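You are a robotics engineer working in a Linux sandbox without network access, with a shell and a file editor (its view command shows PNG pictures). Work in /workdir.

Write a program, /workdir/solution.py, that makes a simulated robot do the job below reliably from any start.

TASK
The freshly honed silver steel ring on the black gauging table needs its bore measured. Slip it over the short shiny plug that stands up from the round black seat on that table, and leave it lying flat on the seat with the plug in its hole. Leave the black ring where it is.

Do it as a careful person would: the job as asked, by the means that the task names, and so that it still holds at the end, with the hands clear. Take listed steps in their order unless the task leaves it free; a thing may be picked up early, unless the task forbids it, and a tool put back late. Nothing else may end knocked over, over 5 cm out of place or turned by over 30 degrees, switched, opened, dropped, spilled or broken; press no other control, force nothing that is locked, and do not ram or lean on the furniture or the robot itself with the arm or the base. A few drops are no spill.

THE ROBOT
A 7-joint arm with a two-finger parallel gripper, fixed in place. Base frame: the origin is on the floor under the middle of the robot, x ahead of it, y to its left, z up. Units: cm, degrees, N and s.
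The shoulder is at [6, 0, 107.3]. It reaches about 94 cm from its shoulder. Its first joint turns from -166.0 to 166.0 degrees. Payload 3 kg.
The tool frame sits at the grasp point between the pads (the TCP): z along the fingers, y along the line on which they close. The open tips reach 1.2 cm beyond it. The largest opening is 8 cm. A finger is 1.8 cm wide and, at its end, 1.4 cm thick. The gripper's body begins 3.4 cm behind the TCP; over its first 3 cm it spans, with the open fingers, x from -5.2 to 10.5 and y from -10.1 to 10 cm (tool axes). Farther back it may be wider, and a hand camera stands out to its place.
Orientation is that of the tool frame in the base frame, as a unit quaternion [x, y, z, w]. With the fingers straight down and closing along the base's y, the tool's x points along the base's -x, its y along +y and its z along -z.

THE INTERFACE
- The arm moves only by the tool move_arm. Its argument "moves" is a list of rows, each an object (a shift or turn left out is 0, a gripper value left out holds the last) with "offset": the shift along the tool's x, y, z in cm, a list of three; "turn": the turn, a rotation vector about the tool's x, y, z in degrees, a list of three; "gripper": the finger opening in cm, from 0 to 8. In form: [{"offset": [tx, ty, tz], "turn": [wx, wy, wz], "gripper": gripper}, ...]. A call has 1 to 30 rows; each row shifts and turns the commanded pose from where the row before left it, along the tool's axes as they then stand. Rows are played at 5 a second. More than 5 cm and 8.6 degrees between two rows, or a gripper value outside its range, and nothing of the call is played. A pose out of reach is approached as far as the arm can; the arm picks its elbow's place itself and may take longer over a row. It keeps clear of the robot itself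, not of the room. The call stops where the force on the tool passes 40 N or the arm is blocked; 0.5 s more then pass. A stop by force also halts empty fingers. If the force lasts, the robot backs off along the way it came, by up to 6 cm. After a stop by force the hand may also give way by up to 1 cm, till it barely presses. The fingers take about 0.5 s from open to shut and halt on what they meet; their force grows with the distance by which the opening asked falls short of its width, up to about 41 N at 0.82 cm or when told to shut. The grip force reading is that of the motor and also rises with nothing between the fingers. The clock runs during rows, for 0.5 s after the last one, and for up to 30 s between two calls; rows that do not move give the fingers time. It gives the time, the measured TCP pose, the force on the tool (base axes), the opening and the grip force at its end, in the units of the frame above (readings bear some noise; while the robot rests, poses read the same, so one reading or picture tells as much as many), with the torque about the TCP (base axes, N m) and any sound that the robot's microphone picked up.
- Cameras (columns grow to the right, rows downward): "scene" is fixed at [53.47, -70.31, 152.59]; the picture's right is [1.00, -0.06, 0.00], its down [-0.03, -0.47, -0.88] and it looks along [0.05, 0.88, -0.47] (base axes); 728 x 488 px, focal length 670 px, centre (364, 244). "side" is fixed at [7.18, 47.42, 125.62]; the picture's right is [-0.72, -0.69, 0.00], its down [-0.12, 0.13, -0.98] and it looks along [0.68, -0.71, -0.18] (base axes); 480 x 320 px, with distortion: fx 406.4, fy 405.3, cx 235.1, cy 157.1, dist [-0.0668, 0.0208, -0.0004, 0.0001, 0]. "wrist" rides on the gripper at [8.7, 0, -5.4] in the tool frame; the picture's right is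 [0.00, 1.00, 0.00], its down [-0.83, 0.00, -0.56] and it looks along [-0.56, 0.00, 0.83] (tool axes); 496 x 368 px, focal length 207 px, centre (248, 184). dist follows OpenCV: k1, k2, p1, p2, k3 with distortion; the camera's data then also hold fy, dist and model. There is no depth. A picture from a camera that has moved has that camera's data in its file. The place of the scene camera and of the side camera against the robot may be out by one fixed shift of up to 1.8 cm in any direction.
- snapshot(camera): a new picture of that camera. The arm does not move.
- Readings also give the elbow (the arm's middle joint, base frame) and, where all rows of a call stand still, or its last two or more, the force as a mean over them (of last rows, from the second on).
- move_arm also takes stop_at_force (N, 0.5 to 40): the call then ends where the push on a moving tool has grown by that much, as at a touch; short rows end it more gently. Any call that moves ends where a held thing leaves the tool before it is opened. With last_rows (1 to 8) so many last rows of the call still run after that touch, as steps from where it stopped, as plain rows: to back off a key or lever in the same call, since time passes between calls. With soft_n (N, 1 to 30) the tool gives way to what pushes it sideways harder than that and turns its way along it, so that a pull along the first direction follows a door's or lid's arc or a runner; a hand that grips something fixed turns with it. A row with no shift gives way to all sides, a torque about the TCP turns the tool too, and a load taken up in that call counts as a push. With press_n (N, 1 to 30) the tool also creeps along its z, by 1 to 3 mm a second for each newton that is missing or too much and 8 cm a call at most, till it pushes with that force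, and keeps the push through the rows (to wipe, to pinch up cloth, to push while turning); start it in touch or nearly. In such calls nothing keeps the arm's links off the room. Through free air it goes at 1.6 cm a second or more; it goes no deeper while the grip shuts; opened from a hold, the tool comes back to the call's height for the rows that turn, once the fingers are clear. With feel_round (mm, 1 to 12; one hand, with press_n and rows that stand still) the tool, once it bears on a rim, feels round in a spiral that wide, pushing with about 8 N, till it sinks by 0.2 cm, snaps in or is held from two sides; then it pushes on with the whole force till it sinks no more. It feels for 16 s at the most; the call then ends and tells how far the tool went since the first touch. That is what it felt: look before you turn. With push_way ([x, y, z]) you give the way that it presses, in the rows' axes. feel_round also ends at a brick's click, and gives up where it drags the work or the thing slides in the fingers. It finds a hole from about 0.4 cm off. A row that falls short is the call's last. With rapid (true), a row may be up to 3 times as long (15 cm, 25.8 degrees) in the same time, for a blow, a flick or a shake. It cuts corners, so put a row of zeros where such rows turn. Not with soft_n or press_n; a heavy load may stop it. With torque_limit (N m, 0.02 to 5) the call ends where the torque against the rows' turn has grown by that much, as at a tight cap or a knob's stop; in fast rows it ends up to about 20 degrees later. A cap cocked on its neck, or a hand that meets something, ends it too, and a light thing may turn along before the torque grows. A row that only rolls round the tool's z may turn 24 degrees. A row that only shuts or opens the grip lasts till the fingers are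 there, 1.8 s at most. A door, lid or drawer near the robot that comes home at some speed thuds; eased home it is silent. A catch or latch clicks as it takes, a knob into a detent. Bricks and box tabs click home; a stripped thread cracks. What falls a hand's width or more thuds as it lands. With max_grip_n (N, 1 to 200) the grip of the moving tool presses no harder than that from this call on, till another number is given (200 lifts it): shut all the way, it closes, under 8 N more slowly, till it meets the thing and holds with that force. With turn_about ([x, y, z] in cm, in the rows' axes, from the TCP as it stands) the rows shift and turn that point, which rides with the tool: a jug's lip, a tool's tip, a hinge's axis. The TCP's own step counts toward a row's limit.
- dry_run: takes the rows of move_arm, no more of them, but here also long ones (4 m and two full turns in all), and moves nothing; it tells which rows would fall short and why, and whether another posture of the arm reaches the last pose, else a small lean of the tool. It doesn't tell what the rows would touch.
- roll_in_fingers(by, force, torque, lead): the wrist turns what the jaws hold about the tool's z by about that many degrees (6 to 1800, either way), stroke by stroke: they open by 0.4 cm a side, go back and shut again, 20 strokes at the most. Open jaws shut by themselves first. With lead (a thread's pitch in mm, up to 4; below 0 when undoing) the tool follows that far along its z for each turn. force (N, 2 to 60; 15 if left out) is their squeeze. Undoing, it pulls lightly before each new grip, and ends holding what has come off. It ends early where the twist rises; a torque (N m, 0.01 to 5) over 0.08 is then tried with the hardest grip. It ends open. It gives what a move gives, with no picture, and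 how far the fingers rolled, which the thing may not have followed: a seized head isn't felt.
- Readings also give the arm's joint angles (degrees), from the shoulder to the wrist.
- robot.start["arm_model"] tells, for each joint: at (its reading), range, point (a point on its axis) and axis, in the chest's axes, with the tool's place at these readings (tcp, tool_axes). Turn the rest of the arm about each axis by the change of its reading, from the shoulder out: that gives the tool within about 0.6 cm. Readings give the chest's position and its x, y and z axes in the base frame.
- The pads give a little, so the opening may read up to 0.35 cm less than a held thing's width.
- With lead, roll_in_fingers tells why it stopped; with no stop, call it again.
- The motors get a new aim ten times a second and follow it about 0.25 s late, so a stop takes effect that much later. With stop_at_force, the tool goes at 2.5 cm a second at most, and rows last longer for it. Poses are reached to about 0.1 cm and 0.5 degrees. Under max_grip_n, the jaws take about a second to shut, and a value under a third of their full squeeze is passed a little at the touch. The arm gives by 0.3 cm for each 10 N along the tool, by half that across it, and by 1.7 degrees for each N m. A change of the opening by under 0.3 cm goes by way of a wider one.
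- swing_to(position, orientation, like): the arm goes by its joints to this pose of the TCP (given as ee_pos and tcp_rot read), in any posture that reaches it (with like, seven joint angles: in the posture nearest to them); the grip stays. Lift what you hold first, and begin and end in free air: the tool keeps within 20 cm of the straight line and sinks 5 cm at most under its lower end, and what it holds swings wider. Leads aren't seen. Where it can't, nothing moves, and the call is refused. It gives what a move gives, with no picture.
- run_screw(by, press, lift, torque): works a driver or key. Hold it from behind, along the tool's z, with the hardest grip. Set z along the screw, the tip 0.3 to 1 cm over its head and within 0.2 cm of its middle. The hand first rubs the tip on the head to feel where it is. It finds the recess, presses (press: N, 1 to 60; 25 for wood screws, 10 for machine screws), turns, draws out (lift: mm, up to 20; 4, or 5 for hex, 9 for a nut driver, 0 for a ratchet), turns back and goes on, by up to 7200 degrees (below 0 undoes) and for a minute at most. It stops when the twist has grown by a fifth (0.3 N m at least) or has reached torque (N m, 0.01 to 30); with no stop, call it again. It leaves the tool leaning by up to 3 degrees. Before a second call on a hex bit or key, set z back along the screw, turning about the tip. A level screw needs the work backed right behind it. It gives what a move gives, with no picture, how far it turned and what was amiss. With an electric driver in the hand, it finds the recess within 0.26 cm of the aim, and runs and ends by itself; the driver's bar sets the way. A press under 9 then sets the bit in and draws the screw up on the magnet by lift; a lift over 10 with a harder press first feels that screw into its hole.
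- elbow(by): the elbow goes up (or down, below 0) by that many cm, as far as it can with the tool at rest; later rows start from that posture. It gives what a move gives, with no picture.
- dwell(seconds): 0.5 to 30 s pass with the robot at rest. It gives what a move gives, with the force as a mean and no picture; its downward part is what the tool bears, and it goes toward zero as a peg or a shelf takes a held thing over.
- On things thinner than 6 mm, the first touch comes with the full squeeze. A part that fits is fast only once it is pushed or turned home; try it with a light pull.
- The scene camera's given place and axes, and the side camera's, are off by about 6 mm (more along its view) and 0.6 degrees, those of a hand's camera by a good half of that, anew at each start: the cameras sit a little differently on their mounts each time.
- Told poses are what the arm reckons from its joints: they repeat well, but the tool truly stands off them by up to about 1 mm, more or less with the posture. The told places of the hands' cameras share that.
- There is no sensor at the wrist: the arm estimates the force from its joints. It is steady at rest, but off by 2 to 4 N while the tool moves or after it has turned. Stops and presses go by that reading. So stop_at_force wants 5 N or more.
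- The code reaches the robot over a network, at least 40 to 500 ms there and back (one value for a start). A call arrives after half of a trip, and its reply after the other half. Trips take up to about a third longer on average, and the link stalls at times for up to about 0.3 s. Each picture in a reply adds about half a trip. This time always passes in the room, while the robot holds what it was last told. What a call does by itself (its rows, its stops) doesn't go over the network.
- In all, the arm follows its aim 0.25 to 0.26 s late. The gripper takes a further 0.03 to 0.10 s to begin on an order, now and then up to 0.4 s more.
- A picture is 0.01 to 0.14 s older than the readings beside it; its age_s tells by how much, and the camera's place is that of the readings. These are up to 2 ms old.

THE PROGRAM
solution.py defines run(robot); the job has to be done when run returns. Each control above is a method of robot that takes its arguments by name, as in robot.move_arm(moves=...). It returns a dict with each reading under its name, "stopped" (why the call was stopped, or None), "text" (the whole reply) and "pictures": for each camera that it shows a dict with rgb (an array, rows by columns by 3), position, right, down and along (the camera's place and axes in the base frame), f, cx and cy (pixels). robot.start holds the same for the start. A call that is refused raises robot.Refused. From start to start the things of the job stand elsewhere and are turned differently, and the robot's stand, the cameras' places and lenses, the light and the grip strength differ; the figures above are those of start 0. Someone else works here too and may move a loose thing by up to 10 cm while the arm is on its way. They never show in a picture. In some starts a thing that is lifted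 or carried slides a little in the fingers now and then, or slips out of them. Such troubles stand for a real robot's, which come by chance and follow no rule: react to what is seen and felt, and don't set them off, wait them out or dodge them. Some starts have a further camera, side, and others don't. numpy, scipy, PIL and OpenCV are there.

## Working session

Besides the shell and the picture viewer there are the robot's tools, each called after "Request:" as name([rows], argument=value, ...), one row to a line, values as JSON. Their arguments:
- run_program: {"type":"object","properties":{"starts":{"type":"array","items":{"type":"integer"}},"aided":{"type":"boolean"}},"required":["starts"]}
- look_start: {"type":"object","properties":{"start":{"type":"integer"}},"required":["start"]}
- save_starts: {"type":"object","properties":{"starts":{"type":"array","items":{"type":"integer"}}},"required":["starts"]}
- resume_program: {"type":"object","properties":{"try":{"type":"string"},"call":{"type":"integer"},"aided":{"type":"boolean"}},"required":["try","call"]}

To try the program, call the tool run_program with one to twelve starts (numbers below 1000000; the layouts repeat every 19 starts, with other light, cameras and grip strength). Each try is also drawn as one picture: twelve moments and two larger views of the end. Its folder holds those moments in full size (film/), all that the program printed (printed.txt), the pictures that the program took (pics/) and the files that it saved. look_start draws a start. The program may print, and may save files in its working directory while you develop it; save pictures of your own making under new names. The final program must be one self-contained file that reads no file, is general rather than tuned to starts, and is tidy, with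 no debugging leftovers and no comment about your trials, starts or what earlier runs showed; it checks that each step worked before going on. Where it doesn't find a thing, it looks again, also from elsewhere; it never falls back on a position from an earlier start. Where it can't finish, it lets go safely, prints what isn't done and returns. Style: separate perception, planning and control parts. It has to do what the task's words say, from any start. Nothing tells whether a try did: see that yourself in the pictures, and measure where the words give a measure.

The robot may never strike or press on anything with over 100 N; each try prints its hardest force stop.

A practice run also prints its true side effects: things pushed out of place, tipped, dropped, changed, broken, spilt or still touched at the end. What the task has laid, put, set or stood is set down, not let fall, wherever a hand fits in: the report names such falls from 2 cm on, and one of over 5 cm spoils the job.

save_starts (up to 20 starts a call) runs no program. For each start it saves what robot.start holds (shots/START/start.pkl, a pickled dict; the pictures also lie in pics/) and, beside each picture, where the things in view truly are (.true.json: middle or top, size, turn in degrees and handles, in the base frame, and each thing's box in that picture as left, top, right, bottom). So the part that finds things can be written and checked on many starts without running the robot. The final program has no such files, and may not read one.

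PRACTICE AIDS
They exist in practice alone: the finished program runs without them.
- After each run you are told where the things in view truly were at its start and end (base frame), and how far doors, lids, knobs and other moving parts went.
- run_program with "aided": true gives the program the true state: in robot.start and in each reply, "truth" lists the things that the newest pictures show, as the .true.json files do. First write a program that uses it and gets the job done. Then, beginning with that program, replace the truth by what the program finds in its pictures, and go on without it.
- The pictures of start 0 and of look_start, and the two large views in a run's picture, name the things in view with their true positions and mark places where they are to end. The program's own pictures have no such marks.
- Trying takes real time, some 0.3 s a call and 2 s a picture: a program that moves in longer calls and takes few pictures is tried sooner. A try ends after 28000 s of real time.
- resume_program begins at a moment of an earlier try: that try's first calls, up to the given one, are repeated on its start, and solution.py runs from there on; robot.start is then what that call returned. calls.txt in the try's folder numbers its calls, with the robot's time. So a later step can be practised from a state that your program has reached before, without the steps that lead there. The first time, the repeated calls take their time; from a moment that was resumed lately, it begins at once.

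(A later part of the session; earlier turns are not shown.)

Request:
run_program(starts=[5710,5711,5712,5713,5714,5715,5716,5717,5718,5719,5720,5723])

```text
start 5710: the program ran to its end; ended at 99 s after 41 calls; force stops 0; side effects: none; picture: runs/031_start5710/film.png
truly, at the start (base frame, cm): honed ring middle [57.4, -55.1, 96.6], turned -45.0 degrees; air gauge nest top [58.4, -63.4, 97.5], turned -45.0 degrees
truly, at the end (base frame, cm): honed ring middle [58.4, -63.4, 98.6], turned -24.0 degrees; air gauge nest top [58.4, -63.4, 97.5], turned -45.0 degrees; gauge button middle [51.8, -76.9, 99.9], slid to -0.0 (shut 0.0, open 0.4); master ring middle [62.0, -44.8, 96.6], turned -45.0 degrees; zero button middle [48.7, -84.3, 99.9], slid to -0.0 (shut 0.0, open 0.4); gauge air valve middle [47.5, -58.8, 76.6], turned to 0.0 degrees (shut 0.0, open 90.0)
truly, parts that move: gauge button slides from 0 (shut) to 4 (open) mm: -0 at the start, -0 to -0 on the way, -0 at the end; zero button slides from 0 (shut) to 4 (open) mm: -0 at the start, -0 to -0 on the way, -0 at the end; gauge air valve turns from 0 (shut) to 90 (open) degrees: 0 at the start, 0 to 0 on the way, 0 at the end
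Done: the silver ring lies flat on the seat with the plug in its bore.

start 5711: the program ran to its end; ended at 99 s after 39 calls; force stops 0; side effects: none; picture: runs/031_start5711/film.png
truly, at the start (base frame, cm): honed ring middle [79.5, 9.2, 96.6], turned 0.0 degrees; air gauge nest top [86.1, 1.4, 97.5], turned 0.0 degrees; master ring middle [75.5, 19.7, 96.6], turned 0.0 degrees
truly, at the end (base frame, cm): honed ring middle [86.1, 1.4, 98.6], turned 20.0 degrees; air gauge nest top [86.1, 1.4, 97.5], turned 0.0 degrees; gauge button middle [91.0, -12.8, 99.9], slid to -0.0 (shut 0.0, open 0.4); zero button middle [94.0, -20.2, 99.9], slid to -0.0 (shut 0.0, open 0.4); master ring middle [75.5, 19.7, 96.6], turned 0.0 degrees; gauge air valve middle [75.2, -3.0, 76.6], turned to 0.0 degrees (shut 0.0, open 90.0)
truly, parts that move: gauge button slides from 0 (shut) to 4 (open) mm: -0 at the start, -0 to -0 on the way, -0 at the end; zero button slides from 0 (shut) to 4 (open) mm: -0 at the start, -0 to -0 on the way, -0 at the end; gauge air valve turns from 0 (shut) to 90 (open) degrees: 0 at the start, 0 to 0 on the way, 0 at the end
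Done: the silver ring lies flat on the seat with the plug in its bore.

start 5712: the program ran to its end; ended at 111 s after 40 calls; force stops 0; side effects: none; picture: runs/031_start5712/film.png
truly, at the start (base frame, cm): honed ring middle [69.5, 8.8, 96.6], turned 0.0 degrees; air gauge nest top [76.1, 1.4, 97.5], turned 0.0 degrees
truly, at the end (base frame, cm): honed ring middle [76.1, 1.4, 98.6], turned 19.0 degrees; air gauge nest top [76.1, 1.4, 97.5], turned 0.0 degrees; gauge button middle [81.0, -12.8, 99.9], slid to -0.0 (shut 0.0, open 0.4); zero button middle [84.0, -20.2, 99.9], slid to -0.0 (shut 0.0, open 0.4); master ring middle [65.5, 19.3, 96.6], turned 0.0 degrees; gauge air valve middle [65.2, -3.0, 76.6], turned to 0.0 degrees (shut 0.0, open 90.0)
truly, parts that move: gauge button slides from 0 (shut) to 4 (open) mm: -0 at the start, -0 to -0 on the way, -0 at the end; zero button slides from 0 (shut) to 4 (open) mm: -0 at the start, -0 to -0 on the way, -0 at the end; gauge air valve turns from 0 (shut) to 90 (open) degrees: 0 at the start, 0 to 0 on the way, 0 at the end
Done: the silver ring lies flat on the seat with the plug in its bore.

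start 5713: the program ran to its end; ended at 87 s after 40 calls; force stops 0; side effects: none; picture: runs/031_start5713/film.png
truly, at the start (base frame, cm): honed ring middle [69.5, 8.1, 96.6], turned 0.0 degrees; air gauge nest top [76.1, 1.4, 97.5], turned 0.0 degrees; master ring middle [65.5, 18.6, 96.6], turned 0.0 degrees; gauge button middle [81.0, -12.8, 99.9], slid to -0.0 (shut 0.0, open 0.4)
truly, at the end (base frame, cm): honed ring middle [76.1, 1.4, 98.6], turned 10.0 degrees; air gauge nest top [76.1, 1.4, 97.5], turned 0.0 degrees; gauge button middle [81.0, -12.8, 99.9], slid to -0.0 (shut 0.0, open 0.4); zero button middle [84.0, -20.2, 99.9], slid to -0.0 (shut 0.0, open 0.4); master ring middle [65.5, 18.6, 96.6], turned 0.0 degrees; gauge air valve middle [65.2, -3.0, 76.6], turned to 0.0 degrees (shut 0.0, open 90.0)
truly, parts that move: gauge button slides from 0 (shut) to 4 (open) mm: -0 at the start, -0 to -0 on the way, -0 at the end; zero button slides from 0 (shut) to 4 (open) mm: -0 at the start, -0 to -0 on the way, -0 at the end; gauge air valve turns from 0 (shut) to 90 (open) degrees: 0 at the start, 0 to 0 on the way, 0 at the end
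Done: the silver ring lies flat on the seat with the plug in its bore.

start 5714: the program ran to its end; ended at 92 s after 40 calls; force stops 0; side effects: none; picture: runs/031_start5714/film.png
truly, at the start (base frame, cm): honed ring middle [69.5, 10.2, 96.6], turned 0.0 degrees; air gauge nest top [76.1, 1.4, 97.5], turned 0.0 degrees
truly, at the end (base frame, cm): honed ring middle [76.1, 1.4, 98.6], turned 20.0 degrees; air gauge nest top [76.1, 1.4, 97.5], turned 0.0 degrees; gauge button middle [81.0, -12.8, 99.9], slid to -0.0 (shut 0.0, open 0.4); zero button middle [84.0, -20.2, 99.9], slid to -0.0 (shut 0.0, open 0.4); master ring middle [65.5, 20.7, 96.6], turned 0.0 degrees; gauge air valve middle [65.2, -3.0, 76.6], turned to 0.0 degrees (shut 0.0, open 90.0)
truly, parts that move: gauge button slides from 0 (shut) to 4 (open) mm: -0 at the start, -0 to -0 on the way, -0 at the end; zero button slides from 0 (shut) to 4 (open) mm: -0 at the start, -0 to -0 on the way, -0 at the end; gauge air valve turns from 0 (shut) to 90 (open) degrees: 0 at the start, 0 to 0 on the way, 0 at the end
Done: the silver ring lies flat on the seat with the plug in its bore.

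start 5715: the program ran to its end; ended at 99 s after 41 calls; force stops 0; side effects: none; picture: runs/031_start5715/film.png
truly, at the start (base frame, cm): honed ring middle [59.0, -46.4, 96.6], turned -45.0 degrees; air gauge nest top [58.4, -56.4, 97.5], turned -45.0 degrees; master ring middle [63.6, -36.1, 96.6], turned -45.0 degrees
truly, at the end (base frame, cm): honed ring middle [58.4, -56.4, 98.6], turned -25.0 degrees; air gauge nest top [58.4, -56.4, 97.5], turned -45.0 degrees; gauge button middle [51.8, -69.9, 99.9], slid to -0.0 (shut 0.0, open 0.4); zero button middle [48.6, -77.2, 99.9], slid to -0.0 (shut 0.0, open 0.4); master ring middle [63.6, -36.1, 96.6], turned -45.0 degrees; gauge air valve middle [47.5, -51.8, 76.6], turned to 0.0 degrees (shut 0.0, open 90.0)
truly, parts that move: gauge button slides from 0 (shut) to 4 (open) mm: -0 at the start, -0 to -0 on the way, -0 at the end; gauge air valve turns from 0 (shut) to 90 (open) degrees: 0 at the start, 0 to 0 on the way, 0 at the end; zero button slides from 0 (shut) to 4 (open) mm: -0 at the start, -0 to -0 on the way, -0 at the end
Done: the silver ring lies flat on the seat with the plug in its bore.

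start 5716: the program ran to its end; ended at 99 s after 41 calls; force stops 0; side effects: none; picture: runs/031_start5716/film.png
truly, at the start (base frame, cm): honed ring middle [58.8, -46.5, 96.6], turned -45.0 degrees; air gauge nest top [58.4, -56.4, 97.5], turned -45.0 degrees; master ring middle [63.4, -36.3, 96.6], turned -45.0 degrees; gauge button middle [51.8, -69.9, 99.9], slid to -0.0 (shut 0.0, open 0.4)
truly, at the end (base frame, cm): honed ring middle [58.4, -56.4, 98.6], turned -24.0 degrees; air gauge nest top [58.4, -56.4, 97.5], turned -45.0 degrees; gauge button middle [51.8, -69.9, 99.9], slid to -0.0 (shut 0.0, open 0.4); zero button middle [48.6, -77.2, 99.9], slid to -0.0 (shut 0.0, open 0.4); master ring middle [63.4, -36.3, 96.6], turned -45.0 degrees; gauge air valve middle [47.5, -51.8, 76.6], turned to 0.0 degrees (shut 0.0, open 90.0)
truly, parts that move: gauge button slides from 0 (shut) to 4 (open) mm: -0 at the start, -0 to -0 on the way, -0 at the end; zero button slides from 0 (shut) to 4 (open) mm: -0 at the start, -0 to -0 on the way, -0 at the end; gauge air valve turns from 0 (shut) to 90 (open) degrees: 0 at the start, 0 to 0 on the way, 0 at the end
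Done: the silver ring lies flat on the seat with the plug in its bore.

start 5717: the program ran to its end; ended at 93 s after 41 calls; force stops 0; side effects: none; picture: runs/031_start5717/film.png
truly, at the start (base frame, cm): honed ring middle [74.4, 5.6, 96.6], turned 0.0 degrees; air gauge nest top [81.1, 1.4, 97.5], turned 0.0 degrees; master ring middle [70.5, 16.1, 96.6], turned 0.0 degrees
truly, at the end (base frame, cm): honed ring middle [81.1, 1.4, 98.6], turned 0.0 degrees; air gauge nest top [81.1, 1.4, 97.5], turned 0.0 degrees; gauge button middle [86.0, -12.8, 99.9], slid to -0.0 (shut 0.0, open 0.4); master ring middle [70.5, 16.1, 96.6], turned 0.0 degrees; zero button middle [89.0, -20.2, 99.9], slid to -0.0 (shut 0.0, open 0.4); gauge air valve middle [70.2, -3.0, 76.6], turned to 0.0 degrees (shut 0.0, open 90.0)
truly, parts that move: gauge button slides from 0 (shut) to 4 (open) mm: -0 at the start, -0 to -0 on the way, -0 at the end; zero button slides from 0 (shut) to 4 (open) mm: -0 at the start, -0 to -0 on the way, -0 at the end; gauge air valve turns from 0 (shut) to 90 (open) degrees: 0 at the start, 0 to 0 on the way, 0 at the end
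Done: the silver ring lies flat on the seat with the plug in its bore.

start 5718: the program ran to its end; ended at 90 s after 38 calls; force stops 0; side effects: none; picture: runs/031_start5718/film.png
truly, at the start (base frame, cm): honed ring middle [74.4, 5.6, 96.6], turned 0.0 degrees; air gauge nest top [81.1, 1.4, 97.5], turned 0.0 degrees; master ring middle [70.5, 16.1, 96.6], turned 0.0 degrees
truly, at the end (base frame, cm): honed ring middle [81.1, 1.4, 98.6], turned 1.0 degrees; air gauge nest top [81.1, 1.4, 97.5], turned 0.0 degrees; gauge button middle [86.0, -12.8, 99.9], slid to -0.0 (shut 0.0, open 0.4); master ring middle [70.5, 16.1, 96.6], turned 0.0 degrees; zero button middle [89.0, -20.2, 99.9], slid to -0.0 (shut 0.0, open 0.4); gauge air valve middle [70.2, -3.0, 76.6], turned to 0.0 degrees (shut 0.0, open 90.0)
truly, parts that move: gauge button slides from 0 (shut) to 4 (open) mm: -0 at the start, -0 to -0 on the way, -0 at the end; zero button slides from 0 (shut) to 4 (open) mm: -0 at the start, -0 to -0 on the way, -0 at the end; gauge air valve turns from 0 (shut) to 90 (open) degrees: 0 at the start, 0 to 0 on the way, 0 at the end
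Done: the silver ring lies flat on the seat with the plug in its bore.

start 5719: the program ran to its end; ended at 99 s after 38 calls; force stops 0; side effects: none; picture: runs/031_start5719/film.png
truly, at the start (base frame, cm): honed ring middle [79.7, 12.8, 96.6], turned -87.0 degrees; air gauge nest top [86.1, 1.4, 97.5], turned 0.0 degrees
truly, at the end (base frame, cm): honed ring middle [86.1, 1.4, 98.6], turned -87.0 degrees; air gauge nest top [86.1, 1.4, 97.5], turned 0.0 degrees; gauge button middle [91.0, -12.8, 99.9], slid to -0.0 (shut 0.0, open 0.4); zero button middle [94.0, -20.2, 99.9], slid to -0.0 (shut 0.0, open 0.4); gauge air valve middle [75.2, -3.0, 76.6], turned to 0.0 degrees (shut 0.0, open 90.0); master ring middle [82.8, 22.5, 96.6], turned 0.0 degrees
truly, parts that move: gauge button slides from 0 (shut) to 4 (open) mm: -0 at the start, -0 to -0 on the way, -0 at the end; zero button slides from 0 (shut) to 4 (open) mm: -0 at the start, -0 to -0 on the way, -0 at the end; gauge air valve turns from 0 (shut) to 90 (open) degrees: 0 at the start, 0 to 0 on the way, 0 at the end
Done: the silver ring lies flat on the seat with the plug in its bore.

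start 5720: the program ran to its end; ended at 98 s after 39 calls; force stops 0; side effects: none; picture: runs/031_start5720/film.png
truly, at the start (base frame, cm): honed ring middle [74.5, 5.7, 96.6], turned 0.0 degrees; air gauge nest top [81.1, 1.4, 97.5], turned 0.0 degrees; master ring middle [70.5, 16.2, 96.6], turned 0.0 degrees
truly, at the end (base frame, cm): honed ring middle [81.1, 1.4, 98.6], turned 2.0 degrees; air gauge nest top [81.1, 1.4, 97.5], turned 0.0 degrees; gauge button middle [86.0, -12.8, 99.9], slid to -0.0 (shut 0.0, open 0.4); master ring middle [70.5, 16.2, 96.6], turned 0.0 degrees; zero button middle [89.0, -20.2, 99.9], slid to -0.0 (shut 0.0, open 0.4); gauge air valve middle [70.2, -3.0, 76.6], turned to 0.0 degrees (shut 0.0, open 90.0)
truly, parts that move: gauge button slides from 0 (shut) to 4 (open) mm: -0 at the start, -0 to -0 on the way, -0 at the end; zero button slides from 0 (shut) to 4 (open) mm: -0 at the start, -0 to -0 on the way, -0 at the end; gauge air valve turns from 0 (shut) to 90 (open) degrees: 0 at the start, 0 to 0 on the way, 0 at the end
Done: the silver ring lies flat on the seat with the plug in its bore.

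start 5723: the program ran to its end; ended at 93 s after 38 calls; force stops 0; side effects: none; picture: runs/031_start5723/film.png
truly, at the start (base frame, cm): honed ring middle [69.4, 5.6, 96.6], turned 0.0 degrees; air gauge nest top [76.1, 1.4, 97.5], turned 0.0 degrees; master ring middle [65.5, 16.1, 96.6], turned 0.0 degrees; gauge button middle [81.0, -12.8, 99.9], slid to -0.0 (shut 0.0, open 0.4)
truly, at the end (base frame, cm): honed ring middle [76.1, 1.4, 98.6], turned 2.0 degrees; air gauge nest top [76.1, 1.4, 97.5], turned 0.0 degrees; gauge button middle [81.0, -12.8, 99.9], slid to -0.0 (shut 0.0, open 0.4); master ring middle [65.5, 16.1, 96.6], turned 0.0 degrees; zero button middle [84.0, -20.2, 99.9], slid to -0.0 (shut 0.0, open 0.4); gauge air valve middle [65.2, -3.0, 76.6], turned to 0.0 degrees (shut 0.0, open 90.0)
truly, parts that move: gauge button slides from 0 (shut) to 4 (open) mm: -0 at the start, -0 to -0 on the way, -0 at the end; zero button slides from 0 (shut) to 4 (open) mm: -0 at the start, -0 to -0 on the way, -0 at the end; gauge air valve turns from 0 (shut) to 90 (open) degrees: 0 at the start, 0 to 0 on the way, 0 at the end
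Done: the silver ring lies flat on the seat with the plug in its bore.
```

View /workdir/runs/031_start5719/film.png

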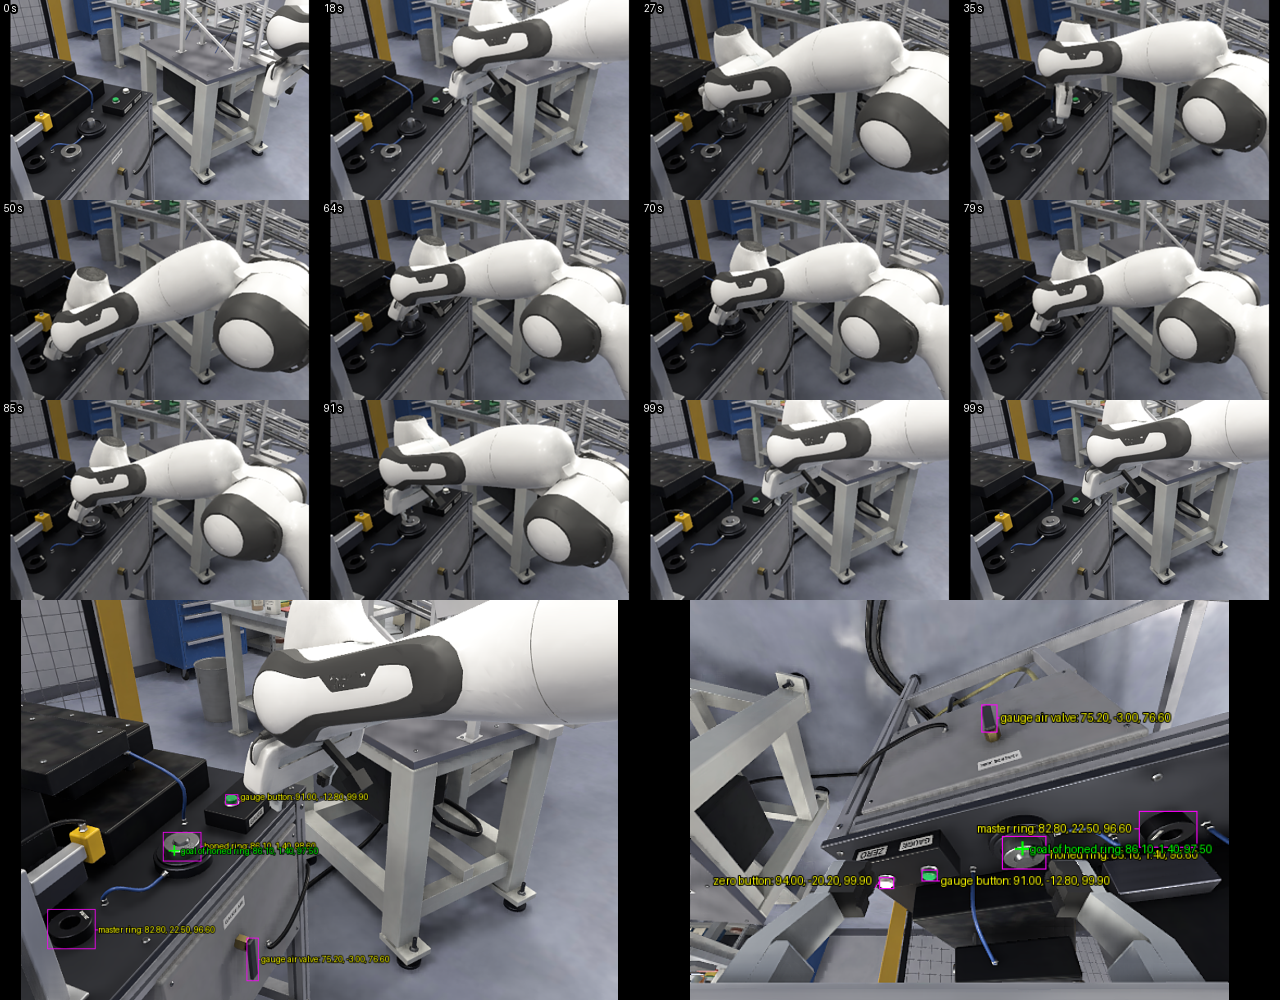

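```bash
cd /workdir; md5sum solution.py runs/031_start5723/solution.py runs/028_start5700/solution.py; grep -n "#" solution.py | grep -iv "# ---" | grep -i "trial\|start [0-9]\|layout\|debug\|earlier\|run "
```

```text
5e570904d4387a2ad3c9b57d6c6a9017  solution.py
5e570904d4387a2ad3c9b57d6c6a9017  runs/031_start5723/solution.py
5e570904d4387a2ad3c9b57d6c6a9017  runs/028_start5700/solution.py
```

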